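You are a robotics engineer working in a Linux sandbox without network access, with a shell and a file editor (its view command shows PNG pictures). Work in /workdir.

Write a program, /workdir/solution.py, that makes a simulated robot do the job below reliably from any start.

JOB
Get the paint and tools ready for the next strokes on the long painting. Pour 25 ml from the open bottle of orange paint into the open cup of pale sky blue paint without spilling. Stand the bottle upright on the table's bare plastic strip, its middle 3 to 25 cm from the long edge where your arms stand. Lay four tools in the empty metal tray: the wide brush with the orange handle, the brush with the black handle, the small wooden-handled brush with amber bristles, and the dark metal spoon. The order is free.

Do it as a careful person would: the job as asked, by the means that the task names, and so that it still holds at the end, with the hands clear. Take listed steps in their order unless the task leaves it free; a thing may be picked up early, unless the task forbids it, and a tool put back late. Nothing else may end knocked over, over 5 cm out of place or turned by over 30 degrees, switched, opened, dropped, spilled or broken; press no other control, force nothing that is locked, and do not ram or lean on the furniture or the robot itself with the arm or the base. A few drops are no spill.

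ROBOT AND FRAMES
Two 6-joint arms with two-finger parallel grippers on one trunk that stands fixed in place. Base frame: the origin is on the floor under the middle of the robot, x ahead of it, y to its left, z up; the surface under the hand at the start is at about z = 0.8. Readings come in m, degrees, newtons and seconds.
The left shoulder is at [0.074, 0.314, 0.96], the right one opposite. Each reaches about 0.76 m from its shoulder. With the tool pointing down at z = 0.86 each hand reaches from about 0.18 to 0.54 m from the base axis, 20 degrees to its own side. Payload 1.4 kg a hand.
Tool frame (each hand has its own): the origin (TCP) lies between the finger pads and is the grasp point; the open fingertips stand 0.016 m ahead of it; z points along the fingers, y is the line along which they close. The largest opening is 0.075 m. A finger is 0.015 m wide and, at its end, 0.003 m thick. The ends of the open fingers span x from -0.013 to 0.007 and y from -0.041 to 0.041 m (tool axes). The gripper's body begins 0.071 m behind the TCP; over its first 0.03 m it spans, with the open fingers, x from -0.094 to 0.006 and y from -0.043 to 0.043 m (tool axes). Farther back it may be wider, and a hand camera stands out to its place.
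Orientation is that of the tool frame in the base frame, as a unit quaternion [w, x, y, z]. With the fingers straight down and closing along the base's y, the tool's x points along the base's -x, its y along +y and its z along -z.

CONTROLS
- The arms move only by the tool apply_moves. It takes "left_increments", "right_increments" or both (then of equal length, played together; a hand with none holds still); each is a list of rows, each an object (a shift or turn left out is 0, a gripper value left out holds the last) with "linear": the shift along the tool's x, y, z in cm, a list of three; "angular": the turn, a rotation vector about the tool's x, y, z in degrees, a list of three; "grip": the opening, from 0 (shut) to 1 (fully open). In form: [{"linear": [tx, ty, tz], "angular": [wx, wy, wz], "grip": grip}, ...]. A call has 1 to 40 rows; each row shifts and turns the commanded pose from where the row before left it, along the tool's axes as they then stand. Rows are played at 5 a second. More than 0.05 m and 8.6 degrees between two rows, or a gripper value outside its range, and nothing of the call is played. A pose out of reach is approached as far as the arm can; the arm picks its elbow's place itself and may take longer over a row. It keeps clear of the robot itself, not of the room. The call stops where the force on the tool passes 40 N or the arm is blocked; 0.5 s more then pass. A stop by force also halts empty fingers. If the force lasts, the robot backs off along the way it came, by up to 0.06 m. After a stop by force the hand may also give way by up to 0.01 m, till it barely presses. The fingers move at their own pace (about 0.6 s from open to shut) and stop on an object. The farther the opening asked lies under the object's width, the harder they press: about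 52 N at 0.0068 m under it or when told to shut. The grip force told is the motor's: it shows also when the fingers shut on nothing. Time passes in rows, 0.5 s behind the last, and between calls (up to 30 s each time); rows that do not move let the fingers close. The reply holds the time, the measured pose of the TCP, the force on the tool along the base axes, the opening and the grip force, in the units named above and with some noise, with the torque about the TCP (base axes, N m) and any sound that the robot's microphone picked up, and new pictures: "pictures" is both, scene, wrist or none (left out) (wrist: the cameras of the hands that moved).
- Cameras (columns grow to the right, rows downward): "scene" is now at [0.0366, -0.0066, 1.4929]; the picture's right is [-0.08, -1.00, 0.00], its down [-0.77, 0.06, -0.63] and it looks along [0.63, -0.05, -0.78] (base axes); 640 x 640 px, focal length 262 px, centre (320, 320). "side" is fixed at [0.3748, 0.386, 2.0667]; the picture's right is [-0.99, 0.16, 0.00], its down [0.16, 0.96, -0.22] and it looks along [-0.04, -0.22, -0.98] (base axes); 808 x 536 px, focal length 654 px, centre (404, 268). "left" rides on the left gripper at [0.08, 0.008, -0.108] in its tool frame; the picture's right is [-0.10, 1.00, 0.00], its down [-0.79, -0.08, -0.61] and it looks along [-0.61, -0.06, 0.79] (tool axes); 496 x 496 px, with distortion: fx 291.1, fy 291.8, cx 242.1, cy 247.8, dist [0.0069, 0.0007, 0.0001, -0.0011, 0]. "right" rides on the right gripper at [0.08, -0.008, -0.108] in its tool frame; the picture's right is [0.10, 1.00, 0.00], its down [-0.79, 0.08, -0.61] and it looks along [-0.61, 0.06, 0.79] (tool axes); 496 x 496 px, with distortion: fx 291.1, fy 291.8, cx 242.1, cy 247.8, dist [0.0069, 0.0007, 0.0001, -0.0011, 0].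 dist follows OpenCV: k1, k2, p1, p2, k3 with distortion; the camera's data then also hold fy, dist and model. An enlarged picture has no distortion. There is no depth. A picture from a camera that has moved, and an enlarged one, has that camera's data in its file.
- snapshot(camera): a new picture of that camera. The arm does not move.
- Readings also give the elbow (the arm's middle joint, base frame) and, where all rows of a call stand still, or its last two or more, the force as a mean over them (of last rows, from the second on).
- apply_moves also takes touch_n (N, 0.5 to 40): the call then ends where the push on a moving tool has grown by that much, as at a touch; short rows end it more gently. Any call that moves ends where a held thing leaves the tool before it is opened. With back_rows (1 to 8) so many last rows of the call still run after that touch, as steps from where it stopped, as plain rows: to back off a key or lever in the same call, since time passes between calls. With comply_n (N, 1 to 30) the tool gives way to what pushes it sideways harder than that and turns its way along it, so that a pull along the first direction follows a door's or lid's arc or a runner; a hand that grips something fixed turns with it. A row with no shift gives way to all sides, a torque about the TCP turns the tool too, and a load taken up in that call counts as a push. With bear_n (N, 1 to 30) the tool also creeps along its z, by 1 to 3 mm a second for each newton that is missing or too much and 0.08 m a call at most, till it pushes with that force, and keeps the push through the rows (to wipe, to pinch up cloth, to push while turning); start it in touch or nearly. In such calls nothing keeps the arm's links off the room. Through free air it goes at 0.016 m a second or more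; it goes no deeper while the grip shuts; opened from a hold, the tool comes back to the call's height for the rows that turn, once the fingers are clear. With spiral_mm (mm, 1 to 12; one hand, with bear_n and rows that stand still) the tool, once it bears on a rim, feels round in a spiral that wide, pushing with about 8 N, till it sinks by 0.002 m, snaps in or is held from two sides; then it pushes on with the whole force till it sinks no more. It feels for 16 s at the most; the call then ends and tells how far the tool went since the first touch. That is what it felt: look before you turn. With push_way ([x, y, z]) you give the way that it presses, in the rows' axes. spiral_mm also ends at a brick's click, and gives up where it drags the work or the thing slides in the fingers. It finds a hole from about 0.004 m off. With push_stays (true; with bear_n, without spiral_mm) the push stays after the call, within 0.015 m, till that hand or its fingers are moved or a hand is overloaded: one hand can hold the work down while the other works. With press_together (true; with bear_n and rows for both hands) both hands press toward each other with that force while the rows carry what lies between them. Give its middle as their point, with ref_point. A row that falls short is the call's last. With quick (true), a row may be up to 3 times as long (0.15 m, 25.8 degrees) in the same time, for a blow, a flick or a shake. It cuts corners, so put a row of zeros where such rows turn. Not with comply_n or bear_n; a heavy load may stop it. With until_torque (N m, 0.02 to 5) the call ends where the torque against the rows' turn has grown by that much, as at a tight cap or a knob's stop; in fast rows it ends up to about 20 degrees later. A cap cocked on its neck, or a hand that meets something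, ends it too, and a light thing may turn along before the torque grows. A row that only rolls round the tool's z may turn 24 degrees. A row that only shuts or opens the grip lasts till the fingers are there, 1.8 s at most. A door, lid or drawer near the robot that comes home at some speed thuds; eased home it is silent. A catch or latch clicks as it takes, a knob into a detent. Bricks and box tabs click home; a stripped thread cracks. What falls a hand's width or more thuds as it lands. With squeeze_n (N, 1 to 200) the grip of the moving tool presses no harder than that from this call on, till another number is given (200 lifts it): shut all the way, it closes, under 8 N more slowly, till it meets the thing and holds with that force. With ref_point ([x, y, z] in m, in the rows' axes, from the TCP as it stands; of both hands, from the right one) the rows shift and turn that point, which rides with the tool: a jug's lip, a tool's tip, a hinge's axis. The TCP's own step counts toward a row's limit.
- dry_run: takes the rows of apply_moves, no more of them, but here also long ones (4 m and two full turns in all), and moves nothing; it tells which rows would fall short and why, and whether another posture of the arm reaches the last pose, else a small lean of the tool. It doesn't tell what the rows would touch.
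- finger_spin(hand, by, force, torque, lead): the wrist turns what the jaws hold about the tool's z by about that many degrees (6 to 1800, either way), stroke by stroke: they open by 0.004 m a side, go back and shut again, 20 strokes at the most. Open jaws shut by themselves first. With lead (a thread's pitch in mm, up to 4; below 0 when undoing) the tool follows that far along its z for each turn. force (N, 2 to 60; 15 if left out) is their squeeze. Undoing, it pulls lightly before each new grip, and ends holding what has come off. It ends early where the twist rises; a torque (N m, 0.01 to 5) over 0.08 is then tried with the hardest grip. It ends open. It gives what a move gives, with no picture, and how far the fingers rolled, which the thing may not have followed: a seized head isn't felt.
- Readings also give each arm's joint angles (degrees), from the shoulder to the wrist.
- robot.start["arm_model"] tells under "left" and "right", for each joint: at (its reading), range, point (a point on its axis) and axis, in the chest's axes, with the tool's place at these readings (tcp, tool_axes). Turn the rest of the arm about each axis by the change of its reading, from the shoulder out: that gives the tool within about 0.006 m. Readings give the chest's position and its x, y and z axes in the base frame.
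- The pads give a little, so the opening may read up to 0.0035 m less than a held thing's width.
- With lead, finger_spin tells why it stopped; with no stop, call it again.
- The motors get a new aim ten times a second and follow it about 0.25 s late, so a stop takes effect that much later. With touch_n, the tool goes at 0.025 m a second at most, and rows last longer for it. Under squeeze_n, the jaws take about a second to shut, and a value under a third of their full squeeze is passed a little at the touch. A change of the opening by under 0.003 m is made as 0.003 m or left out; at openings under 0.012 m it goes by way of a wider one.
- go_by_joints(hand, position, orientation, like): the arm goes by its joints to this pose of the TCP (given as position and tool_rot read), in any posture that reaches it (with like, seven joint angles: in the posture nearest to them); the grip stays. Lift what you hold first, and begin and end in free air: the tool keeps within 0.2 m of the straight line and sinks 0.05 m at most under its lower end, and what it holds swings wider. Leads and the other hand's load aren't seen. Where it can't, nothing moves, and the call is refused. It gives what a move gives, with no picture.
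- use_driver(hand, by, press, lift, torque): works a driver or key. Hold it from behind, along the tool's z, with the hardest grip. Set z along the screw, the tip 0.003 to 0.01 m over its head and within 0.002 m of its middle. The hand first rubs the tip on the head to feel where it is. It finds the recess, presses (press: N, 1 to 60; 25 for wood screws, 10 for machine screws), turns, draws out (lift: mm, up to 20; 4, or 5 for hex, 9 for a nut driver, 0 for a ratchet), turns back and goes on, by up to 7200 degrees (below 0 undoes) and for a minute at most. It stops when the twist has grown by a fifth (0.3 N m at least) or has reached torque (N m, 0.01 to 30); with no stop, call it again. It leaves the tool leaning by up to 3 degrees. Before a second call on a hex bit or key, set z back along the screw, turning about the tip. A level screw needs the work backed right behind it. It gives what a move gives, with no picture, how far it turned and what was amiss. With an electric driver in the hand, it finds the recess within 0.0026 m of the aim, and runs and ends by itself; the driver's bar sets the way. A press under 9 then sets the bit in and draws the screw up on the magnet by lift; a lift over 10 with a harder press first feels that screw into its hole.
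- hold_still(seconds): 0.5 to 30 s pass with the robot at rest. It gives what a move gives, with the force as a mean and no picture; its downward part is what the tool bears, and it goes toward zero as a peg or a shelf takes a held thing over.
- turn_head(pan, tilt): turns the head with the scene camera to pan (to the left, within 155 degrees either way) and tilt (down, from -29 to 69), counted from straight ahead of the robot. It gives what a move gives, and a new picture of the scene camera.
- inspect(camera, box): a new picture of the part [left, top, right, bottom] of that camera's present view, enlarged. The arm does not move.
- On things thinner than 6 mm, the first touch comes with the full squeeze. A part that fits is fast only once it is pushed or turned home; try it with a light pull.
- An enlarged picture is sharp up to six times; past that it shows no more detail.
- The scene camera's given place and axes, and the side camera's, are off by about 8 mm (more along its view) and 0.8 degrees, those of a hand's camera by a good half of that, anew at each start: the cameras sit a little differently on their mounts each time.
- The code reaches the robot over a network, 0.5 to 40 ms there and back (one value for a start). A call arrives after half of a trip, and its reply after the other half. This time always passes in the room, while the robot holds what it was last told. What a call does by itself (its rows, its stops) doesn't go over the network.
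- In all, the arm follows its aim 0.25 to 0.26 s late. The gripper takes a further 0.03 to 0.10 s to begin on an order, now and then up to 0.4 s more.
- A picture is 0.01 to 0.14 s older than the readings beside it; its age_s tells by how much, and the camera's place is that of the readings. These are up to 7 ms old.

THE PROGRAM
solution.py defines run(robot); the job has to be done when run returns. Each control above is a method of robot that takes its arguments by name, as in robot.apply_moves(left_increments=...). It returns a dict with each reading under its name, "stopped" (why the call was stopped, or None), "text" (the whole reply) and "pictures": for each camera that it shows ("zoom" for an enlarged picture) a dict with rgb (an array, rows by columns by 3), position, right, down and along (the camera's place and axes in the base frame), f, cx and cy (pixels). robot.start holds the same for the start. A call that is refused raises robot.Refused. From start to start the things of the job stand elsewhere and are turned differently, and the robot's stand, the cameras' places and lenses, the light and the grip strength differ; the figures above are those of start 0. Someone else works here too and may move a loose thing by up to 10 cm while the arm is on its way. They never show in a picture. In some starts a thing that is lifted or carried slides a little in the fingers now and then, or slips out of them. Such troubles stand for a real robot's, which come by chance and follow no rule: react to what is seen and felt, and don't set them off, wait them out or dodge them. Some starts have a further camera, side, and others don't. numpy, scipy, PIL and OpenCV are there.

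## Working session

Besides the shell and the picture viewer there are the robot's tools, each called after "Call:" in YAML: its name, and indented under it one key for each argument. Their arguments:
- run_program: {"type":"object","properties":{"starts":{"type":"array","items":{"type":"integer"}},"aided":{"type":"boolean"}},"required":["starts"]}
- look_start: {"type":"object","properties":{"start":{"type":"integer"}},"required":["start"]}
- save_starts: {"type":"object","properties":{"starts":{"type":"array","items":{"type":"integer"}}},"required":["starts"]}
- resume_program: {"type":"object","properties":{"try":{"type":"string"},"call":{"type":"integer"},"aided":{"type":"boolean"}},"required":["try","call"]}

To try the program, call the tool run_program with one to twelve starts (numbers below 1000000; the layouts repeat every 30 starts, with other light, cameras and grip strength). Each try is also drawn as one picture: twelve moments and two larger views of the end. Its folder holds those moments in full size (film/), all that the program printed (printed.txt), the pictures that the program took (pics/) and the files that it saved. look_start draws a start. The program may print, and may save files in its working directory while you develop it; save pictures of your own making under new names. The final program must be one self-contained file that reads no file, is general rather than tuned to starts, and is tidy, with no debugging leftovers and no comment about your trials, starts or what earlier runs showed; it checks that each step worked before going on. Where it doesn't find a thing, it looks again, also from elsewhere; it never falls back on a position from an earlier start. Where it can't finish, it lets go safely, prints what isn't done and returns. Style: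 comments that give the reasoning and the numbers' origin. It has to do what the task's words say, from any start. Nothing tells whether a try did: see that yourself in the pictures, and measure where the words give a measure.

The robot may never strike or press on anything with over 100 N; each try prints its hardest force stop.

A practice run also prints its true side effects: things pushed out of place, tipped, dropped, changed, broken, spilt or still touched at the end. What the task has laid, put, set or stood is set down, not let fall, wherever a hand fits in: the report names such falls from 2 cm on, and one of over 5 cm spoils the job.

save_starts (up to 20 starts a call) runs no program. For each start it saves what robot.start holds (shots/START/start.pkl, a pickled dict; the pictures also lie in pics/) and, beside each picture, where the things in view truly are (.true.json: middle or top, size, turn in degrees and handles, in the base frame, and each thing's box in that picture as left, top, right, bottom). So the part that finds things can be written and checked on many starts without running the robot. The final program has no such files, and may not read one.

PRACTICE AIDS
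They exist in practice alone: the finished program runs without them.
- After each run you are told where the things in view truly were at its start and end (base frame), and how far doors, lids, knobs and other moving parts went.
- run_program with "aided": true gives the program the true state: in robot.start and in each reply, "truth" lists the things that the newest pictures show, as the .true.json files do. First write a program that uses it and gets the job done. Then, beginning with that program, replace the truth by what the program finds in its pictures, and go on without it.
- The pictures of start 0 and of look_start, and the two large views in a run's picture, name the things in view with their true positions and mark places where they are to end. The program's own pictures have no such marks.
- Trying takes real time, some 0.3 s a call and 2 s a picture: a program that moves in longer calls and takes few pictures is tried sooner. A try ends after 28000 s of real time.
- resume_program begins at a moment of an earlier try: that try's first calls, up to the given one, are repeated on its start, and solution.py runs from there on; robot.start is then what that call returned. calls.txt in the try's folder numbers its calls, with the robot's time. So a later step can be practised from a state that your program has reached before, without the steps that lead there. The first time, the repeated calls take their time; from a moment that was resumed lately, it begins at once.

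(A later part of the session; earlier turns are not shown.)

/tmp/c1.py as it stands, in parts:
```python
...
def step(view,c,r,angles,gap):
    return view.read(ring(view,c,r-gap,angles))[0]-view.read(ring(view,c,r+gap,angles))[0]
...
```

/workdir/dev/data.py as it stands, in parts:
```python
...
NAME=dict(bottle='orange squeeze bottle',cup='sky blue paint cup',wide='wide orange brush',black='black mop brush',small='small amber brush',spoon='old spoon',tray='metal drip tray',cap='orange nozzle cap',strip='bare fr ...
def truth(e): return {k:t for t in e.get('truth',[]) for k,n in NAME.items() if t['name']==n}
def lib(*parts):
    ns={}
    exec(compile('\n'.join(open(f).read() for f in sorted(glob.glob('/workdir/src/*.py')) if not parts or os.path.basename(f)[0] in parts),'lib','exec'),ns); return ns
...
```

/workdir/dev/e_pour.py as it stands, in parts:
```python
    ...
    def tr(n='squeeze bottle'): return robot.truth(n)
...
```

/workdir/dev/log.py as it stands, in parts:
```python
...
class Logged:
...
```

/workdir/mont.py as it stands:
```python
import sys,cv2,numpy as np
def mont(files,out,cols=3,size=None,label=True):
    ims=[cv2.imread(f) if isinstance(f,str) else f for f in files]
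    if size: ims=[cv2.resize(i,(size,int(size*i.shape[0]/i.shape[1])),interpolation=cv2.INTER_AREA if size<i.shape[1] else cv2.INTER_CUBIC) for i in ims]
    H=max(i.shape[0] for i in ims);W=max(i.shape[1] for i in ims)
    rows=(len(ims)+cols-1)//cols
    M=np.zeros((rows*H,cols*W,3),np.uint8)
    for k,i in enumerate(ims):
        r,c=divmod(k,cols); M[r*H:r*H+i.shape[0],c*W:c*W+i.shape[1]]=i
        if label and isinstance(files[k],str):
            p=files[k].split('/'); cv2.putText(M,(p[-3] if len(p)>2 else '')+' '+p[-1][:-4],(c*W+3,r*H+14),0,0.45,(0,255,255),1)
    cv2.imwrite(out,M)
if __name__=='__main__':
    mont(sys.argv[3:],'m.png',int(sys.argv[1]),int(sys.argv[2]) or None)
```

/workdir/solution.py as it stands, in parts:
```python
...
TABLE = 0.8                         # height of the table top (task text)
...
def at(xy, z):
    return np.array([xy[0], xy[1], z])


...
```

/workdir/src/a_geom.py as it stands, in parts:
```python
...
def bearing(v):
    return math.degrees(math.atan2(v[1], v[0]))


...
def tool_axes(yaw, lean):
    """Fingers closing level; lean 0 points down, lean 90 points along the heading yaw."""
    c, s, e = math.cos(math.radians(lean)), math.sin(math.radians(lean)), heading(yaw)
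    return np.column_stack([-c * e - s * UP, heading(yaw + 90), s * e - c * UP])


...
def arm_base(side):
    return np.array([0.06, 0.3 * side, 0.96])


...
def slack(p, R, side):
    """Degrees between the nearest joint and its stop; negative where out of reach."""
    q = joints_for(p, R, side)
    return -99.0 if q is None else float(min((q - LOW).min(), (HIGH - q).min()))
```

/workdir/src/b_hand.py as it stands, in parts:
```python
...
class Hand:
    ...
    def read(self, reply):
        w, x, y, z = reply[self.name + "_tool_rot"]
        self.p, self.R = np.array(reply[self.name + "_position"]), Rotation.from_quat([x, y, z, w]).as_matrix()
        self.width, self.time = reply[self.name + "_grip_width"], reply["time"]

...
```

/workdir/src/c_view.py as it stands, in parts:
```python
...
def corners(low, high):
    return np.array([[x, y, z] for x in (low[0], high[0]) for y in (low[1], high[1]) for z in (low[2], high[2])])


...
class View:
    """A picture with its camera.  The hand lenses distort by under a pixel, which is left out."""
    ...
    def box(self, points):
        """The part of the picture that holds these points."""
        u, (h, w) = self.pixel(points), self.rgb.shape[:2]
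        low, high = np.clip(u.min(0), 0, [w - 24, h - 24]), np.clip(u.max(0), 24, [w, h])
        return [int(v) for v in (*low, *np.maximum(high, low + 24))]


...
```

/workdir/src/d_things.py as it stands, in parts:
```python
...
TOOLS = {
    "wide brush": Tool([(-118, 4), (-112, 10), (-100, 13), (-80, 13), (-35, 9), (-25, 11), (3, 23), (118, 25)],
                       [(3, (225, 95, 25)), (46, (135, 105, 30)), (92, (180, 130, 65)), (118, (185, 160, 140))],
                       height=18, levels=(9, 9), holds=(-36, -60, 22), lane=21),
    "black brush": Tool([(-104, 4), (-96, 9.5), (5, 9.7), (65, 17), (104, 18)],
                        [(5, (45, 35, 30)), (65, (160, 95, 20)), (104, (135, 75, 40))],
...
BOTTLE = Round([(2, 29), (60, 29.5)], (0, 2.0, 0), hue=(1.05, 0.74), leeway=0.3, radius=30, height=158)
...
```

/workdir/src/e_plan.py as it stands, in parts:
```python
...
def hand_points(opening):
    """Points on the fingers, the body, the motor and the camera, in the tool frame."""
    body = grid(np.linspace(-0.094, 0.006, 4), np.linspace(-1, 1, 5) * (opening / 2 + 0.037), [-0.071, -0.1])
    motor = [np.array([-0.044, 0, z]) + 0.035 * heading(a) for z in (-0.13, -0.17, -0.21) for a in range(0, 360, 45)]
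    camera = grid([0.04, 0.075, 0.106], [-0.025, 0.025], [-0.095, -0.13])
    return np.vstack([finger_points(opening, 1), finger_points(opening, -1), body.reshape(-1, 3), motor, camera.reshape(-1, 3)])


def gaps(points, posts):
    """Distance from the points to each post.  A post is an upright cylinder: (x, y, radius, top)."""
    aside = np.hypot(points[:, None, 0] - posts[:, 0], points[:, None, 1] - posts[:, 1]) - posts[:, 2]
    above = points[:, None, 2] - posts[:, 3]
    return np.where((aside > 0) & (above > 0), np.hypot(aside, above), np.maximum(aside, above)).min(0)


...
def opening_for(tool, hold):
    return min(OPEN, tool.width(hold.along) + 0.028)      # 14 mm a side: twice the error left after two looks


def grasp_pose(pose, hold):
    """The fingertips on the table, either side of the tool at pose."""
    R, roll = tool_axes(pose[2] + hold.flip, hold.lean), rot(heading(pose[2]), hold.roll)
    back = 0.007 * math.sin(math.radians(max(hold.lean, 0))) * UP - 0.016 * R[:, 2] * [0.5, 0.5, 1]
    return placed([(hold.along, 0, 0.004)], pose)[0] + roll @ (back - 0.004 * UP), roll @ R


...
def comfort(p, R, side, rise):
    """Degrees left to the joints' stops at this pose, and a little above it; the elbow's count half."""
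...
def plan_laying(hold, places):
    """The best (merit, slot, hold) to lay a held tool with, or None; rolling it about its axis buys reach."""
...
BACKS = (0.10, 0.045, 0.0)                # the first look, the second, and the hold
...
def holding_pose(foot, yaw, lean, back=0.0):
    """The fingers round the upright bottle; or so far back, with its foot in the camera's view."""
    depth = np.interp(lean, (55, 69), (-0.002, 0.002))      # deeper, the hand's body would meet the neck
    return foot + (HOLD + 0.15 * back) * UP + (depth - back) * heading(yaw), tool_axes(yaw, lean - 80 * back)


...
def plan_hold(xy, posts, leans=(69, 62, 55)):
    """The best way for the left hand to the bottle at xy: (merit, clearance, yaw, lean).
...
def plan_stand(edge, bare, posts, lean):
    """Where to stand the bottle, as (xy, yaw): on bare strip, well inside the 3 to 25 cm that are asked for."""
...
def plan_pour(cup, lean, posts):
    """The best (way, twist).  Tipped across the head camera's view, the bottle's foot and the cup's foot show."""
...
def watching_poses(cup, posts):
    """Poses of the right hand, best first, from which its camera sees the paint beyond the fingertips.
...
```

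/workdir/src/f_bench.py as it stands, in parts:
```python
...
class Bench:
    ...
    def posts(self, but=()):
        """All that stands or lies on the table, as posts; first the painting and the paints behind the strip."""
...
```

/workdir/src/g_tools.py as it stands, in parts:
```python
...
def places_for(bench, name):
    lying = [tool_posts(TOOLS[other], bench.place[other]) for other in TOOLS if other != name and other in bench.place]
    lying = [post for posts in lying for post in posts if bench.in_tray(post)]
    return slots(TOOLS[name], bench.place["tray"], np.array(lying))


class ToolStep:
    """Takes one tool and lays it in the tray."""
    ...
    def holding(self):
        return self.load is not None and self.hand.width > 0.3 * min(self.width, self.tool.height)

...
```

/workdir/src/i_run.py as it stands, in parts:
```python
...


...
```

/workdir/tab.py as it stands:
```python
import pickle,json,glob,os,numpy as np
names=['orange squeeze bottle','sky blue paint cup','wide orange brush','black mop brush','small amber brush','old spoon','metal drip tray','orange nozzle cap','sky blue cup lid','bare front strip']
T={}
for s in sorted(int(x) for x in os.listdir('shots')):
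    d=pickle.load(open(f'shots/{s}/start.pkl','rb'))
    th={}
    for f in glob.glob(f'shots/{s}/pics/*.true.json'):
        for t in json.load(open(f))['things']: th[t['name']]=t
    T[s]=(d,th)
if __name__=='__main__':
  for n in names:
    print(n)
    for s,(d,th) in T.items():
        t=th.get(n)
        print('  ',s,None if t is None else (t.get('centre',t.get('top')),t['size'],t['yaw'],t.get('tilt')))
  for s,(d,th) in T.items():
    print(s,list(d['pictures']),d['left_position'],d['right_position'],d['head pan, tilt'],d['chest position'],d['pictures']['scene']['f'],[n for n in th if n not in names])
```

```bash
            tray = bench.place["tray"]
            seen, score = fit_tray(bench.zoom(corners((*(tray[:2] - 0.2), TABLE), (*(tray[:2] + 0.2), TABLE))), tray)
            if score > 0.45 and math.dist(seen[:2], tray[:2]) < 0.012:      # the arm hides up to half of the rim
                return laying[1:]
            self.hover(self.origin, self.hold)
            if "tray" in bench.locate(bench.head_view(), ["tray", *(name for name in TOOLS if name in bench.place)]):
                break
        raise Setback("the tray has moved")

    def put(self, pose, hold):
        hand = self.hand
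        if not self.holding():
            raise Setback(f"the {self.name} has slipped out")
        hand.way_out = hand.goal
        hand.move(hand.goal[0] - 0.01 * UP)
        hand.touch_down(grasp_pose(pose, hold)[0][2] - 0.035)
        hand.move(hand.goal[0] + 0.004 * UP)
        hand.grip(hand.width + 0.016)         # no wider, for the neighbours' sake
        self.load, self.bench.place[self.name] = None, pose
        hand.back_out()
E
cat > src/h_bottle.py <<'E'


# ---------------------------------------------------------------- pouring, and standing the bottle
AMOUNT, CLOSE_ENOUGH = 25.0, 2.0          # ml; the gauge itself is good to about 2 ml
STILL_DRY = 54                            # degrees of tilt at which no paint leaves the bottle, full to its shoulder
STEEPEST = 95                             # level, plus the error of the arm's readings


def bottle_stands(bench):
    """Upright and 3 to 25 cm from the edge, with 2 cm to spare for the camera's error."""
    return "bottle" in bench.place and "bottle" not in bench.unseen and 0.05 < bench.place["bottle"][0] - bench.edge < 0.23


class BottleStep:
    """Takes the bottle, pours what is still to be poured, and stands it on the strip."""

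    def __init__(self, bench):
        self.bench, self.hand, self.watcher = bench, bench.hands[1], bench.hands[-1]
        self.poured, self.stood = 0.0, False
        self.lean = self.way = self.twist = self.load = None
        self.offset = self.aim = np.zeros(3)  # the arm's readings less the head camera's places: at the table, over the cup

    def enough(self):
        return self.poured > AMOUNT - 2 * CLOSE_ENOUGH

    def holding(self):
        return self.load is not None and self.hand.width > 0.025      # the neck, the slimmest part, is 35 mm

    def run(self):
        self.take()
        try:
            if not self.enough() and "cup" not in self.bench.unseen:
                self.pour()
        finally:
            self.bench.park(self.watcher)
            self.stand()

    def take(self):
        bench, hand, origin = self.bench, self.hand, self.bench.place["bottle"]
        plan = plan_hold(origin, bench.posts(but=["bottle"]))
        if plan is None or plan[1] < 0:
            raise Setback("no way to the bottle")
        yaw, self.lean = plan[2:]
        foot = at(origin, TABLE)
        bench.travel(hand, *holding_pose(foot, yaw, self.lean, BACKS[0]), opening=OPEN)
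        # The fingers have 7 mm to spare a side, so the hand looks twice on its way in.
        for back, spans in zip(BACKS[1:], ([0.05, 0.05, 0.03], [0.012, 0.012, 0.008])):
            hand.settle()
            foot, _, score = BOTTLE.spot(bench.hand_view(hand), foot, UP, np.diag(spans) @ rot(UP, yaw).T)
            if score < 0.7 or math.dist(foot[:2], origin) > 0.045:
                raise Setback("the bottle isn't where it was")
            hand.way_out = holding_pose(foot, yaw, self.lean, BACKS[0])
            if back == 0:
                hand.move(*holding_pose(foot, yaw, self.lean, BACKS[1]), step=0.01)
                hand.settle()
            hand.move(*holding_pose(foot, yaw, self.lean, back), step=0.01)
        hand.settle()
        hand.grip(0, squeeze_n=40)            # ten times its weight, and it keeps its shape
        if abs(hand.width - 2 * BOTTLE.radius) > 0.008:
            hand.grip(OPEN)
            raise Setback("the fingers didn't close on the bottle")
        self.offset, self.load = foot - at(origin, TABLE), bottle_points(self.lean)
        self.stood, hand.way_out = False, (hand.goal[0] + 0.04 * UP, None)
        del bench.place["bottle"]
        hand.back_out()

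    def tipped(self, tilt):
        p, R = pouring_pose(self.bench.place["cup"], self.lean, self.way, self.twist, tilt)
        return p + self.aim, R

    def line_up(self, tilt):
        """Tips the bottle so far and corrects its place by the head camera; False if the cup isn't there any more.

        Bottle and cup are in one picture, so the camera's own error drops out.
        """
        bench, hand, cup = self.bench, self.hand, self.bench.place["cup"]
        hand.move(*self.tipped(tilt), step=0.008, turn=3)
        hand.settle()
        p, R = holding_pose(np.zeros(3), 0, self.lean)
        foot, axis = hand.p - hand.R @ R.T @ p - self.aim, hand.R @ R.T @ UP
        view = bench.zoom(np.vstack([at(cup, TABLE) + corners((-0.06, -0.06, 0), (0.06, 0.06, 0.1)),
                                     foot + corners([-0.08] * 3, [0.08] * 3)]))
        seen, score = CUP.fit(view, cup, bench.strip)
        if score < 0.5 or math.dist(seen, cup) > 0.008:
            return False
        line = (foot - view.eye) / np.linalg.norm(foot - view.eye)
        across = heading(bearing(line) + 90)
        seen, seen_axis, score = BOTTLE.spot(view, foot, axis, [0.035 * across, 0.035 * np.cross(line, across), 0.0015 * line])
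        if score < 0.45:
            raise Setback("the held bottle doesn't show")
        # The fitted lean is rough, so only half of it is carried on to the lip.
        self.aim = self.aim - (seen - foot) - 0.5 * BOTTLE.height * (seen_axis - axis)
        return True

    def watch(self):
        """The right hand's camera on the cup: a Gauge that is set to zero, or None."""
        bench, robot, cup = self.bench, self.bench.robot, self.bench.place["cup"]
        for pose in watching_poses(cup, bench.posts())[:3]:
            bench.travel(self.watcher, *pose, opening=OPEN)
            self.watcher.settle(0.004)
            robot.hold_still(seconds=1)
            gauge = Gauge(robot, cup)
            if gauge.zero(calm=self.poured == 0):
                return gauge
        return None

    def pour(self):
        bench, hand = self.bench, self.hand
        for _ in range(3):
            plan = plan_pour(bench.place["cup"], self.lean, bench.posts())
            if plan is None:
                break
            (self.way, self.twist), self.aim = plan, self.offset
            bench.travel(hand, *self.tipped(40), self.load)
            gauge = self.watch() if self.line_up(40) else None
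            if gauge is not None and self.line_up(STILL_DRY - 2):
                try:
                    return self.measure_out(gauge)
                finally:
                    hand.move(*self.tipped(40), step=0.012, turn=8)
            # Upright, aside and higher than the cup, wherever that is now, and look for it again.
            hand.move(*self.tipped(40), step=0.012)
            bench.park(self.watcher)
            bench.travel(hand, *holding_pose(np.array([bench.edge + 0.12, 0.45, 0.95]), 28, self.lean), self.load)
            if bench.locate(bench.head_view(), ["cup"]):
                break
        raise Setback("the cup isn't to be reached or read")

    def measure_out(self, gauge):
        """Lets the paint run and reads it again at rest; tops it up if it is short."""
        before, tilt = self.poured, STILL_DRY
        self.hand.move(*self.tipped(tilt), step=0.008, turn=3)
        self.hand.settle()
        for _ in range(3):
            tilt = self.let_run(gauge, before, tilt)
            self.hand.move(*self.tipped(tilt - 15), turn=8)
            self.bench.robot.hold_still(seconds=1.5)
            readings = [ml for ml in (gauge.poured() for _ in range(3)) if ml is not None]
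            self.poured = before + float(np.median(readings)) if readings else self.poured
            if self.poured > AMOUNT - CLOSE_ENOUGH:
                return
            tilt -= 2

    def let_run(self, gauge, before, tilt):
        """Tips in small steps, a picture to each, until the amount is about to be reached; returns the last tilt.

        The bottle's fill sets where the paint starts.  From there each degree gives about 9 ml, and
        1 ml a second more.
        """
        history, doubts, steepest = [], 0, STEEPEST
        while tilt < steepest and doubts < 3:
            self.hand.move(*self.tipped(tilt), turn=3)
            ml = gauge.poured()
            if ml is None:
                tilt, doubts = tilt - 3, doubts + 1
                continue
            self.poured, doubts = before + max(ml, 0), 0
            history = history[-3:] + [(self.hand.time, self.poured)]
            flow = max(0, np.polyfit(*np.transpose(history), 1)[0]) if len(history) > 2 else 0
            left = AMOUNT - self.poured
            if left < 1.6 * flow + 0.3:       # what runs on until the next picture and while it tips back
                return tilt
            if ml < 1.5:
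                tilt += 1.5 if tilt < 66 else 0.6
            else:
                steepest = min(steepest, tilt + 12)
                tilt += float(np.clip(0.1 + 0.4 * (min(1.8, 0.4 + left / 6) - flow), -0.5, 0.5))
        raise Setback("the level in the cup doesn't rise as it should")

    def stand(self):
        bench, hand = self.bench, self.hand
        posts = bench.posts()
        for _ in range(3):
            plan = plan_stand(bench.edge, bench.bare, posts, self.lean) if self.holding() else None
            if plan is None:
                break
            spot, yaw = plan
            foot = at(spot, TABLE) + self.offset
            p, R = holding_pose(foot, yaw, self.lean)
            try:
                hand.back_out()
                bench.travel(hand, p + 0.04 * UP, R, self.load)
                hand.settle()
                hand.way_out = hand.goal
                hand.touch_down(p[2] - 0.045)
            except Setback as setback:
                print(setback)
                posts = np.vstack([posts, [*spot, 0.0, TABLE + 0.001]])      # try elsewhere
                continue
            hand.way_out = holding_pose(foot, yaw, self.lean, BACKS[0])
            hand.grip(OPEN)
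            self.load, self.stood, bench.place["bottle"] = None, True, spot
            return hand.back_out()
        raise Setback("the bottle couldn't be stood" if self.holding() else "the bottle has slipped out")
E
cat > src/i_run.py <<'E'


# ---------------------------------------------------------------- the job
TRIES = 5                                 # for each tool and for the bottle


def undone(bench, bottle):
    names = [name for name in TOOLS if not is_laid(bench, name)]
    return names + ["bottle"] * (not (bottle.enough() and bottle.stood and bottle_stands(bench)))


def next_step(bench, bottle, tries):
    """(name, step), or None.  Tools come first, the roomiest one first: each makes room for the rest."""
    names = [name for name in undone(bench, bottle) if name not in bench.unseen and tries[name] < TRIES]
    plans = {name: plan_tool(TOOLS[name], bench.place[name], places_for(bench, name), bench.posts(but=[name]))
             for name in names if name in TOOLS and "tray" not in bench.unseen}
    plans = {name: plan for name, plan in plans.items() if plan is not None and plan.clearance > -0.003}
    name = max(plans, key=lambda name: (-tries[name], min(plans[name].clearance, 0.012)), default=None)
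    if "bottle" in names and (name is None or plans[name].clearance < 0.008 and tries["bottle"] == 0):
        return "bottle", bottle
    return None if name is None else (name, ToolStep(bench, name, plans[name].hold))


def run(robot):
    bench = Bench(robot)
    bottle, tries = BottleStep(bench), Counter()
    bench.turn_head(*HEAD_POSES[0])
    for hand in bench.hands.values():         # nothing is known yet: straight up, over the tallest thing
        hand.way_out = at(hand.p, 1.0), tool_axes(bearing(hand.p - arm_base(hand.side)), 15)
    while not bottle.holding():
        for hand in bench.hands.values():
            bench.park(hand)
        try:
            # The pour changes the colour by which the cup is known.
            bench.survey(["tray", "bottle", *TOOLS] + ["cup"] * (not bottle.enough()))
        except Setback as setback:
            print(setback)
        chosen = next_step(bench, bottle, tries)
        if chosen is None:
            break
        tries[chosen[0]] += 1
        try:
            chosen[1].run()
        except (Setback, robot.Refused) as setback:
            print(setback)
    print(f"Poured {bottle.poured:.1f} ml.")
    for name in undone(bench, bottle):
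        if name in TOOLS:
            print(f"Not done: the {name} isn't in the tray.")
        else:
            print("Not done: the bottle isn't seen standing on the strip." if bottle.enough() else "Not done: the pour.")
E
rm src/f_job.py
cat > src/dd_gauge.py <<'E'


# ---------------------------------------------------------------- how much has been poured
def cup_radius(height):
    """Of the paint in the cup, measured in side views against the cup's height: 25 ml raise it by 6.5 mm."""
    return 0.027 + 0.122 * height


class Gauge:
    """The paint's level in the cup, as the right hand's camera sees it from the side.

    That camera points some degrees off, so its turn and range are first fitted to the paint's body.
    """
    HEIGHTS = np.arange(0.045, 0.09, 0.0001)

    def __init__(self, robot, cup):
        self.robot, self.whole = robot, View(robot.snapshot(camera="right")["pictures"]["right"])
        self.foot = at(cup, TABLE) - self.whole.eye
        self.frame = rot(UP, bearing(self.foot)).T
        line = (self.foot + 0.03 * UP) / np.linalg.norm(self.foot + 0.03 * UP)
        self.axes = np.array([line, self.frame[1], np.cross(line, self.frame[1])])
        self.fit = np.zeros(4)                # roll, tilt and pan in degrees, and metres farther
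        self.before, self.base, self.level = None, 0.0, 0.0

    def points(self, fit, angle, height, out=0.0):
        """On the paint's wall, or so far outside it; angle 0 is its far side."""
        r = cup_radius(height) + out
        local = np.stack(np.broadcast_arrays(r * np.cos(np.radians(angle)), r * np.sin(np.radians(angle)), height), -1)
        ray = (local @ self.frame + self.foot).reshape(-1, 3) + fit[..., None, 3:] * self.axes[0]
        turn = turned(fit[..., :3] * (0, 1, 1) @ self.axes) @ turned(fit[..., :1] * self.axes[0])
        return (self.whole.eye + ray @ np.swapaxes(turn, -1, -2)).reshape(*fit.shape[:-1], *local.shape)

    def zoom(self, low, high):
        """A new picture of the cup between these heights."""
        points = self.points(self.fit, np.arange(0, 360, 45)[:, None], np.array([low, high]), 0.012)
        return View(self.robot.inspect(camera="right", box=self.whole.box(points.reshape(-1, 3)))["pictures"]["zoom"])

    def outline(self, view, fit, gap):
        """The tones just inside and just outside of the flanks and, in the last 12 places, the foot."""
        side, arc = np.linspace(0.005, 0.054, 24), np.linspace(130, 230, 12)
        angle, height = np.concatenate([side * 0 + 95, side * 0 - 95, arc]), np.concatenate([side, side, arc * 0])
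        return [view.read(self.points(fit, angle, height - g * (height == 0), g * (height > 0)))[0] for g in (-gap, gap)]

    def search(self):
        """Finds a patch of the cup's shape and of one bluish colour; returns how sure that is (to about 1)."""
        turns = np.arange(-13, 13.1, 0.4)
        fits = grid([-3, 3], turns, turns, [0]).reshape(-1, 4)
        inner, outer = self.outline(self.whole, fits, 0.004)
        core = self.whole.read(self.points(fits, np.tile([145, 180, 215], 4), np.repeat([0.008, 0.02, 0.032, 0.044], 3)))[0]
        colour = core.mean(1, keepdims=True)
        inside, outside, middle = (np.tanh(np.linalg.norm((x - colour) * (2, 7, 7), axis=-1)).mean(1)
                                   for x in (inner, outer, core))
        scores = (2 * outside - inside - middle) * np.clip((outer[:, -12:] - colour).mean(1) @ (0, 1, 1) / 0.4, 0, 1)
        self.fit = fits[scores.argmax()]
        return float(scores.max())

    def refine(self, view):
        def edges(fit, gap):
            inner, outer = self.outline(view, fit, gap)
            return np.tanh(np.linalg.norm((outer - inner) * (3, 5, 5), axis=-1)).mean(-1) - (fit[..., 3] / 0.15)**2

        scan = np.linspace(-1, 1, 15)
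        for gap, spans in ((0.001, (8, 0.6, 0.7, 0.03)), (0.0005, (2, 0.2, 0.2, 0.015))):
            for moved in ((1, 0, 1, 1), (0, 1, 0, 0)):
                fits = self.fit + grid(*[scan * span if m else [0] for m, span in zip(moved, spans)]).reshape(-1, 4)
                self.fit = fits[edges(fits, gap).argmax()]
        self.fit, _ = climb(lambda fit: edges(fit, 0.0004), self.fit, np.array([0.3, 0.03, 0.03, 0.002]))

    def wall(self):
        """The tones along the cup's far wall in a new picture, in rows by HEIGHTS."""
        return self.zoom(0.04, 0.11).read(self.points(self.fit, np.linspace(-55, 55, 80), self.HEIGHTS[:, None]))[0]

    def find_level(self, wall, counts, least):
        """Sets the level to the best edge among the places that count, if at least so much of it shows."""
        step = np.roll(wall, 4, 0) - np.roll(wall, -4, 0)
        step = step[..., 0] + 0.5 * np.linalg.norm(step[..., 1:], axis=-1)      # paint is brighter, or of another hue
        shown = (np.tanh(step / 0.12) * counts).mean(1)
        row = 8 + shown[8:-8].argmax()
        if shown[row] > least:
            self.level = np.median(self.HEIGHTS[row - 8 + step[row - 8:row + 9].argmax(0)])
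        return shown[row] > least

    def zero(self, calm):
        """Takes the level before the pour; False if the cup or its level doesn't show."""
        if self.search() < 0.4:
            return False
        self.refine(self.zoom(-0.006, 0.1))
        self.before = self.wall()
        found = self.find_level(self.before, (self.HEIGHTS < 0.069)[:, None], 0.6)      # the cup's own ridge is at 71 mm
        self.base = self.level + 0.0007 * calm                # once it ripples, the same paint shows that much higher
        return found

    def poured(self):
        """Millilitres since zero(), or None if the level doesn't show.  Edges in the unchanged background don't count."""
        wall, heights = self.wall(), self.HEIGHTS[:, None]
        change = wall - self.before
        change -= np.median(change[self.HEIGHTS > 0.08].reshape(-1, 3), axis=0)        # the exposure varies
        covered = np.roll(np.tanh(np.linalg.norm(change, axis=-1) / 0.08), 4, 0)
        near = (heights > max(self.level - 0.002, self.base - 0.0015)) & (heights < self.level + 0.004)
        if not self.find_level(wall, near * np.where(heights < self.base, 1, covered), 0.3):
            return None
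        return 1e6 * math.pi * cup_radius((self.base + self.level) / 2)**2 * (self.level - self.base)
E
cat build; cat src/*.py | wc; ./py -c "
from data import *
L=lib(); print('ok')"; python3 -m pyflakes --version
```

```text
#!/bin/bash
cd /workdir; cat src/*.py dev/log.py dev/$1.py > solution.py; python3 -c "import solution"
   1374    8886   69338
ok
python3.13: No module named pyflakes
```

```bash
cd /workdir; python3 - <<'E'
def sub(f,a,b):
    s=open(f).read(); assert a in s,(f,a); open(f,'w').write(s.replace(a,b,1))
f='src/i_run.py'
sub(f,"tool_axes(bearing(hand.p - arm_base(hand.side)), 15)","tool_axes(bearing(-hand.R[:, 0]), 15)")
sub(f,"    while not bottle.holding():\n","    while True:\n")
sub(f,'''        chosen = next_step(bench, bottle, tries)
        if chosen is None:
            break
        tries[chosen[0]] += 1
        try:
            chosen[1].run()
        except (Setback, robot.Refused) as setback:
            print(setback)
''','''        name, step = next_step(bench, bottle, tries)
        if step is None:
            break
        tries[name] += 1
        try:
            step.run()
        except (Setback, robot.Refused) as setback:
            print(setback)
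        if step.holding():
            print(f"The {name} stays in the hand: it couldn't be set down.")
            break
''')
sub(f,'"""(name, step), or None.  Tools','"""(name, step), both None if nothing more can be done.  Tools')
sub(f,"return None if name is None else (name, ToolStep(bench, name, plans[name].hold))","return name, None if name is None else ToolStep(bench, name, plans[name].hold)")
E
cat > dev/e_full.py <<'E'
import sys as _sys
_F=None; _R=None
_K={'wide brush':'wide orange','black brush':'black mop','small brush':'small amber','spoon':'old spoon','bottle':'squeeze bottle','cup':'blue paint cup','tray':'drip tray','cap':'nozzle cap'}
def _f(x):
    if isinstance(x,(float,np.floating)): return '%.3f'%x
    if isinstance(x,np.ndarray): return np.array2string(x,precision=3,suppress_small=True) if x.size<8 else '..'
    if isinstance(x,(tuple,list)): return '('+' '.join(_f(y) for y in x)+')'
    return str(x)
def P(*a): print('%6.1f'%_R.last['time'],'#%d'%_R.n,*map(_f,a),file=_F,flush=True)
def _t(name):
    t=_R.truth(_K[name]); return '' if not t else 'TRUE %s y%s t%s'%(t['centre'],t['yaw'],t.get('tilt'))
def _wrap(owner,name,after=None,tag=None):
    g=globals(); f=g[name] if owner is None else getattr(owner,name)
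    def w(*a,**k):
        old=_R.tag
        if tag: _R.tag=tag if isinstance(tag,str) else tag(*a)
        try: r=f(*a,**k)
        except Setback as e: P('  !!',name,e); raise
        finally: _R.tag=old
        if after: after(r,*a)
        return r
    if owner is None: g[name]=w
    else: setattr(owner,name,w)
def _by(): return _sys._getframe(3).f_code.co_name
_S={}
_wrap(None,'find_tool',lambda r,v,t,tool,last:_S.__setitem__([n for n in TOOLS if TOOLS[n] is tool][0][:2],'%.2f'%max(s for p,s in r)))
_wrap(None,'find_tray',lambda r,*a:_S.__setitem__('tray','%.2f'%max(s for p,s in r)))
_wrap(Round,'find',lambda r,s,*a:_S.__setitem__('bo' if s is BOTTLE else 'cup','%.2f'%max(s for p,s in r)))
def _loc(r,b,*a): P('locate',' '.join(k+v[1:] for k,v in _S.items()),'unseen',r,'cap',b.place.get('cap')); _S.clear()
_wrap(Bench,'locate',_loc)
_wrap(Bench,'survey',None,'survey')
_wrap(None,'next_step',lambda r,b,*a:P('NEXT',r[0],getattr(r[1],'hold',''),b.place.get(r[0]),_t(r[0]) if r[0] else ''))
_wrap(None,'spot_tool',lambda r,*a:_by()=='take' and P('  spot',r))
_wrap(None,'fit_tray',lambda r,v,g,*a:_by()=='carry' and P('  tray',r[0]-g,r[1]))
_wrap(Round,'spot',lambda r,s,v,f,*a:P('  bottle',(r[0]-f)*1000,r[2],_t('bottle')))
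_wrap(Round,'fit',lambda r,s,v,f,*a:_by()=='line_up' and P('  cup',(r[0]-f)*1000,r[1],_t('cup')))
_wrap(ToolStep,'take',lambda r,s:P('  taken',s.hand.width,s.offset*1000,_t(s.name)),lambda s:'take '+s.name)
_wrap(ToolStep,'carry',lambda r,s:P('  over',r[0],r[1].roll,s.hand.width,_t(s.name)),lambda s:'carry '+s.name)
_wrap(ToolStep,'put',lambda r,s,*a:P('  put',_t(s.name)))
def _bz(tag):
    h=_B.hand; old=_R.tag; _R.tag=tag; v=View(_R.snapshot(camera='left')['pictures']['left']); xy=_B.bench.place['bottle']
    _R.inspect(camera='left',box=v.box(at(xy,TABLE)+corners((-0.04,-0.04,-0.03),(0.04,0.04,0.19)))); _R.tag=old
_hv=Bench.hand_view
def _hv2(s,h):
    if _R.tag=='take bottle' and not hasattr(_B,'seen'): _B.seen=1; _bz('b0')
    return _hv(s,h)
Bench.hand_view=_hv2
_wrap(BottleStep,'__init__',lambda r,s,*a:globals().__setitem__('_B',s))
_wrap(BottleStep,'take',lambda r,s:P('  taken',s.hand.width,s.lean,s.offset*1000),'take bottle')
_wrap(BottleStep,'line_up',lambda r,s,t:P('  line_up',t,r,s.aim*1000),lambda s,t:'align %d %.1f %d %d'%(t,s.way,s.twist,s.lean))
_wrap(BottleStep,'watch',None,'obs')
_wrap(Gauge,'search',lambda r,g:P('  search',r))
_wrap(Gauge,'zero',lambda r,g:P('  zero',r,g.fit,g.level*1000))
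_M=[]
_wrap(BottleStep,'tipped',lambda r,s,t:setattr(s,'_t',t))
_wrap(Gauge,'poured',lambda r,g:_M.append('%.1f:%s'%(_B._t,'X' if r is None else '%.1f'%r)))
def _mo(r,s,*a): P('  pour',' '.join(_M)); _M.clear()
_wrap(BottleStep,'let_run',_mo,'pour')
_wrap(BottleStep,'measure_out',_mo,'after')
_wrap(None,'plan_stand',lambda r,e,b,*a:P('  stand',e,r,r and b(r[0])))
def _st(r,s): _R.hold_still(seconds=6); _bz('b1'); P('  stood',_t('bottle'))
_wrap(BottleStep,'stand',_st,'stand')
_run=run
def run(robot):
    global _F,_R; _F=open('notes.txt','w'); _R=Logged(robot); _run(_R); P('END',' '.join(_M))
E
./build e_full; cat > /tmp/p3.py <<'E'
from data import *
from tab import T
import time
globals().update(lib())
K={'wide brush':'wide','black brush':'black','small brush':'small','spoon':'spoon'}
b=Bench.__new__(Bench); b.unseen=[]; b.hands={1:None,-1:None}
class B: 
    stood=False
    def enough(s): return s.stood
for s in range(30):
    t={k:T[s][1].get(n) for k,n in NAME.items()}; xy=lambda k:np.array(t[k]['centre'][:2])
    b.place={n:np.array([*xy(k),t[k]['yaw']+180*(k=='spoon')]) for n,k in K.items() if t[k]}
    b.place.update(tray=np.array([*xy('tray'),t['tray']['yaw']]),bottle=xy('bottle'),cup=xy('cup'))
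    if t['cap']: b.place['cap']=xy('cap')
    b.edge=t['strip']['top'][0]-0.145; bo=B(); out='%2d'%s; t0=time.process_time(); tr=Counter()
    while True:
        n,st=next_step(b,bo,tr)
        if n is None: break
        tr[n]+=1
        if n=='bottle':
            m,c,yaw,lean=plan_hold(b.place['bottle'],b.posts(['bottle'])); e=min(comfort(*holding_pose(at(b.place['bottle'],TABLE),yaw,lean,k),1,0.04) for k in BACKS); del b.place['bottle']
            W=watching_poses(b.place['cup'],b.posts()); sp=plan_stand(b.edge,lambda x:1,b.posts(),lean); b.place['bottle']=sp[0]; bo.stood=True
            out+=' B c%.0f l%d e%.0f %s w%d e%.0f %.2f'%(c*1e3,lean,e,plan_pour(b.place['cup'],lean,b.posts(['bottle'])) is not None,len(W),comfort(*W[0],-1,0.04),sp[0][0]-b.edge)
        else:
            h=st.hold; c=gaps(hand_points(opening_for(TOOLS[n],h))@grasp_pose(b.place[n],h)[1].T+grasp_pose(b.place[n],h)[0],b.posts([n])).min(); l=plan_laying(h,places_for(b,n)); b.place[n]=l[1]
            out+=' %s%s c%.0f l%d%s%s%s|'%(n[:2],'LR'[h.side<0],c*1e3,h.lean,' r%d'%h.roll if h.roll else '',' R%d'%l[2].roll if l[2].roll else '',' ALT' if h.along!=TOOLS[n].holds[0] else '')
    print(out,undone(b,bo),'%.0fs'%(time.process_time()-t0))
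for y in (0.14,0.4):
  for e in (0.2,0.33): print(slack(np.array([e+0.08,y,1.02]),tool_axes(0,15),1))
E
./py /tmp/p3.py
```

```text
 0 wiR c28 l30 r-12 R-12| blR c25 l10| smR c70 l10| spL c74 l20| B c47 l69 e23 True w5 e39 0.15 [] 3s
 1 wiL c22 l10| smR c95 l10| spL c26 l30| B c60 l69 e11 True w5 e48 0.13 blL c4 l20| [] 3s
 2 wiL c22 l10| blR c24 l20| smR c83 l10| spL c53 l10| B c34 l69 e26 True w5 e48 0.13 [] 4s
 3 wiR c16 l10| blR c27 l10| smR c82 l10| spR c102 l30| B c14 l69 e16 True w5 e30 0.13 [] 4s
 4 wiR c35 l20| blR c24 l20| smR c62 l10| spL c21 l30 R10| B c61 l69 e11 True w5 e39 0.13 [] 6s
 5 wiL c22 l10| blL c14 l20| smR c54 l10| spL c9 l10| B c62 l69 e11 True w5 e48 0.13 [] 3s
 6 wiR c49 l20| blR c25 l10| smR c19 l10| spL c39 l30| B c16 l69 e21 True w5 e38 0.13 [] 4s
 7 wiR c30 l30| blR c60 l10| smR c71 l10| spL c71 l20| B c48 l69 e14 True w5 e40 0.13 [] 5s
 8 wiL c34 l30| blR c34 l10| smR c53 l10| spL c11 l10 R10| B c54 l69 e13 True w5 e34 0.15 [] 4s
 9 wiL c27 l20| blR c22 l10| smR c33 l10| spL c40 l10| B c51 l69 e12 True w5 e29 0.13 [] 3s
10 wiL c28 l30| blR c24 l20| smR c94 l10| spL c12 l20 R10| B c35 l69 e25 True w5 e40 0.13 [] 5s
11 wiL c22 l10| blR c21 l10| smR c79 l10| spL c19 l30 r-12 R-12| B c45 l69 e10 True w5 e40 0.13 [] 3s
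12 wiL c22 l10| blR c25 l10| smR c48 l10| spL c29 l10| B c62 l69 e8 True w5 e40 0.13 [] 3s
13 wiL c22 l30 R10| blR c15 l10| smR c80 l10| spL c46 l10 R-10| B c51 l69 e9 True w5 e39 0.15 [] 4s
14 blR c39 l10| smR c19 l10| spL c72 l20| wiR c27 l30 r-12 R-12 ALT| B c59 l69 e13 True w5 e39 0.13 [] 3s
15 wiL c21 l30| blL c30 l20| smR c34 l10| spL c24 l0| B c41 l69 e18 True w5 e40 0.13 [] 3s
16 wiL c22 l10| blR c24 l20| smR c26 l10| spL c55 l10| B c64 l69 e11 True w5 e48 0.13 [] 3s
17 wiL c26 l30| blR c21 l20| smR c36 l10| spL c48 l20| B c45 l69 e11 True w5 e45 0.13 [] 3s
18 wiR c31 l20| smR c56 l10| spL c21 l30 R10| B c101 l69 e13 True w5 e40 0.13 blR c7 l10| [] 4s
19 wiL c21 l10| blR c25 l10| smR c78 l10| spL c24 l10| B c35 l69 e14 True w5 e46 0.13 [] 3s
20 wiL c23 l20| blR c15 l20| smR c69 l10| spL c50 l10| B c53 l69 e12 True w5 e48 0.13 [] 3s
21 wiL c36 l10| blR c30 l20| smR c69 l10| spL c61 l10| B c26 l69 e24 True w5 e46 0.13 [] 3s
22 wiL c36 l10| blR c24 l20| smR c108 l10| spL c28 l20| B c37 l69 e14 True w5 e44 0.13 [] 3s
23 wiL c39 l20| blR c13 l10| smR c31 l10| spL c45 l10| B c16 l69 e28 True w5 e31 0.13 [] 3s
24 wiR c22 l10| blR c25 l10| smR c35 l10| spL c73 l30| B c28 l69 e11 True w5 e30 0.13 [] 3s
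25 wiR c19 l30| blR c40 l10| smR c81 l10| spL c64 l30| B c25 l69 e19 True w5 e22 0.13 [] 3s
26 wiR c20 l30| blR c25 l10| smR c48 l10| spL c23 l20| B c51 l69 e8 True w5 e25 0.13 [] 3s
27 wiL c46 l30 R10| blR c24 l30| smR c65 l10| spL c31 l20| B c57 l69 e9 True w5 e43 0.13 [] 4s
28 wiR c22 l10| blR c19 l10| smR c81 l10| spL c63 l30| B c37 l69 e25 True w5 e30 0.13 [] 3s
29 wiL c33 l30| blR c25 l10| smR c79 l10| spL c28 l10| B c58 l69 e8 True w5 e40 0.13 [] 3s
14.581590781072322
11.52888168555026
15.352664726408676
14.346033405540652
```

Call:
run_program:
  starts: [1,14]
  aided: true

```text
start 1: the program ran to its end; ended at 594 s after 564 calls; force stops 0; side effects: none; picture: runs/021_start1/film.png
truly, at the start (base frame, m): orange squeeze bottle middle [0.45, 0.386, 0.879], turned -46.0 degrees; sky blue paint cup middle [0.52, 0.26, 0.847], turned -90.0 degrees; bare front strip top [0.41, 0.131, 0.8], turned -90.0 degrees; wide orange brush middle [0.421, 0.165, 0.809], turned 0.0 degrees; metal drip tray middle [0.409, -0.057, 0.811], turned -179.0 degrees; black mop brush middle [0.421, 0.086, 0.81], turned 0.0 degrees; small amber brush middle [0.377, -0.305, 0.804], turned -168.0 degrees; old spoon middle [0.355, 0.287, 0.803], turned 8.0 degrees; orange nozzle tip middle [0.4, 0.55, 0.851], turned -90.0 degrees; orange nozzle cap middle [0.4, 0.55, 0.826], turned -90.0 degrees; sky blue cup lid middle [0.48, 0.65, 0.803], turned -90.0 degrees; canvas riser middle [0.73, -0.142, 0.83], turned -76.0 degrees; aqua cup lid middle [0.673, 0.663, 0.886], turned 10.0 degrees; aqua paint cup middle [0.673, 0.663, 0.843], turned 10.0 degrees
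truly, at the end (base frame, m): orange squeeze bottle middle [0.36, 0.441, 0.879], turned -51.0 degrees; sky blue paint cup middle [0.52, 0.26, 0.847], turned -90.0 degrees; bare front strip top [0.41, 0.131, 0.8], turned -90.0 degrees; wide orange brush middle [0.415, -0.045, 0.813], turned -1.0 degrees; metal drip tray middle [0.409, -0.06, 0.811], turned -179.0 degrees; black mop brush middle [0.395, -0.088, 0.814], turned -6.0 degrees; small amber brush middle [0.373, -0.122, 0.808], turned -176.0 degrees; old spoon middle [0.385, -0.001, 0.807], turned -2.0 degrees; orange nozzle cap middle [0.4, 0.55, 0.826], turned -90.0 degrees; sky blue cup lid middle [0.48, 0.65, 0.803], turned -90.0 degrees
truly, parts that move: teal nozzle tip turns from 0 (shut) to 130 (open) degrees: -0 at the start, -0 to -0 on the way, -0 at the end
the tray has moved
the tray has moved
the tray has moved
Poured 26.2 ml.

start 14: the program ran to its end; ended at 330 s after 348 calls; force stops 0; side effects: none; picture: runs/021_start14/film.png
truly, at the start (base frame, m): orange squeeze bottle middle [0.505, 0.387, 0.879], turned 9.0 degrees; sky blue paint cup middle [0.52, 0.21, 0.847], turned -90.0 degrees; bare front strip top [0.41, 0.081, 0.8], turned -90.0 degrees; wide orange brush middle [0.461, 0.132, 0.809], turned -180.0 degrees; metal drip tray middle [0.428, -0.15, 0.811], turned 180.0 degrees; black mop brush middle [0.421, 0.036, 0.81], turned 0.0 degrees; small amber brush middle [0.439, -0.307, 0.804], turned 180.0 degrees; old spoon middle [0.338, 0.252, 0.803], turned 139.0 degrees; orange nozzle cap middle [0.4, 0.5, 0.826], turned -90.0 degrees; sky blue cup lid middle [0.48, 0.6, 0.803], turned -90.0 degrees; canvas riser middle [0.73, -0.192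, 0.83], turned -76.0 degrees; aqua cup lid middle [0.673, 0.613, 0.886], turned 10.0 degrees; aqua paint cup middle [0.673, 0.613, 0.843], turned 10.0 degrees; viridian cup lid middle [0.719, 0.532, 0.898], turned -50.0 degrees; viridian paint cup middle [0.719, 0.531, 0.849], turned -50.0 degrees
truly, at the end (base frame, m): orange squeeze bottle middle [0.409, 0.046, 0.879], turned -34.0 degrees; sky blue paint cup middle [0.52, 0.21, 0.847], turned -90.0 degrees; bare front strip top [0.41, 0.081, 0.8], turned -90.0 degrees; wide orange brush middle [0.433, -0.132, 0.813], turned 180.0 degrees; metal drip tray middle [0.43, -0.152, 0.811], turned 180.0 degrees; black mop brush middle [0.445, -0.184, 0.814], turned -7.0 degrees; small amber brush middle [0.389, -0.214, 0.808], turned -179.0 degrees; old spoon middle [0.455, -0.088, 0.807], turned 179.0 degrees; orange nozzle cap middle [0.4, 0.5, 0.826], turned -90.0 degrees; sky blue cup lid middle [0.48, 0.6, 0.803], turned -90.0 degrees
truly, parts that move: spray trigger turns from 0 (shut) to 20 (open) degrees: -0 at the start, -0 to -0 on the way, -0 at the end; teal nozzle tip turns from 0 (shut) to 130 (open) degrees: -0 at the start, -0 to -0 on the way, -0 at the end
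Poured 26.7 ml.
```

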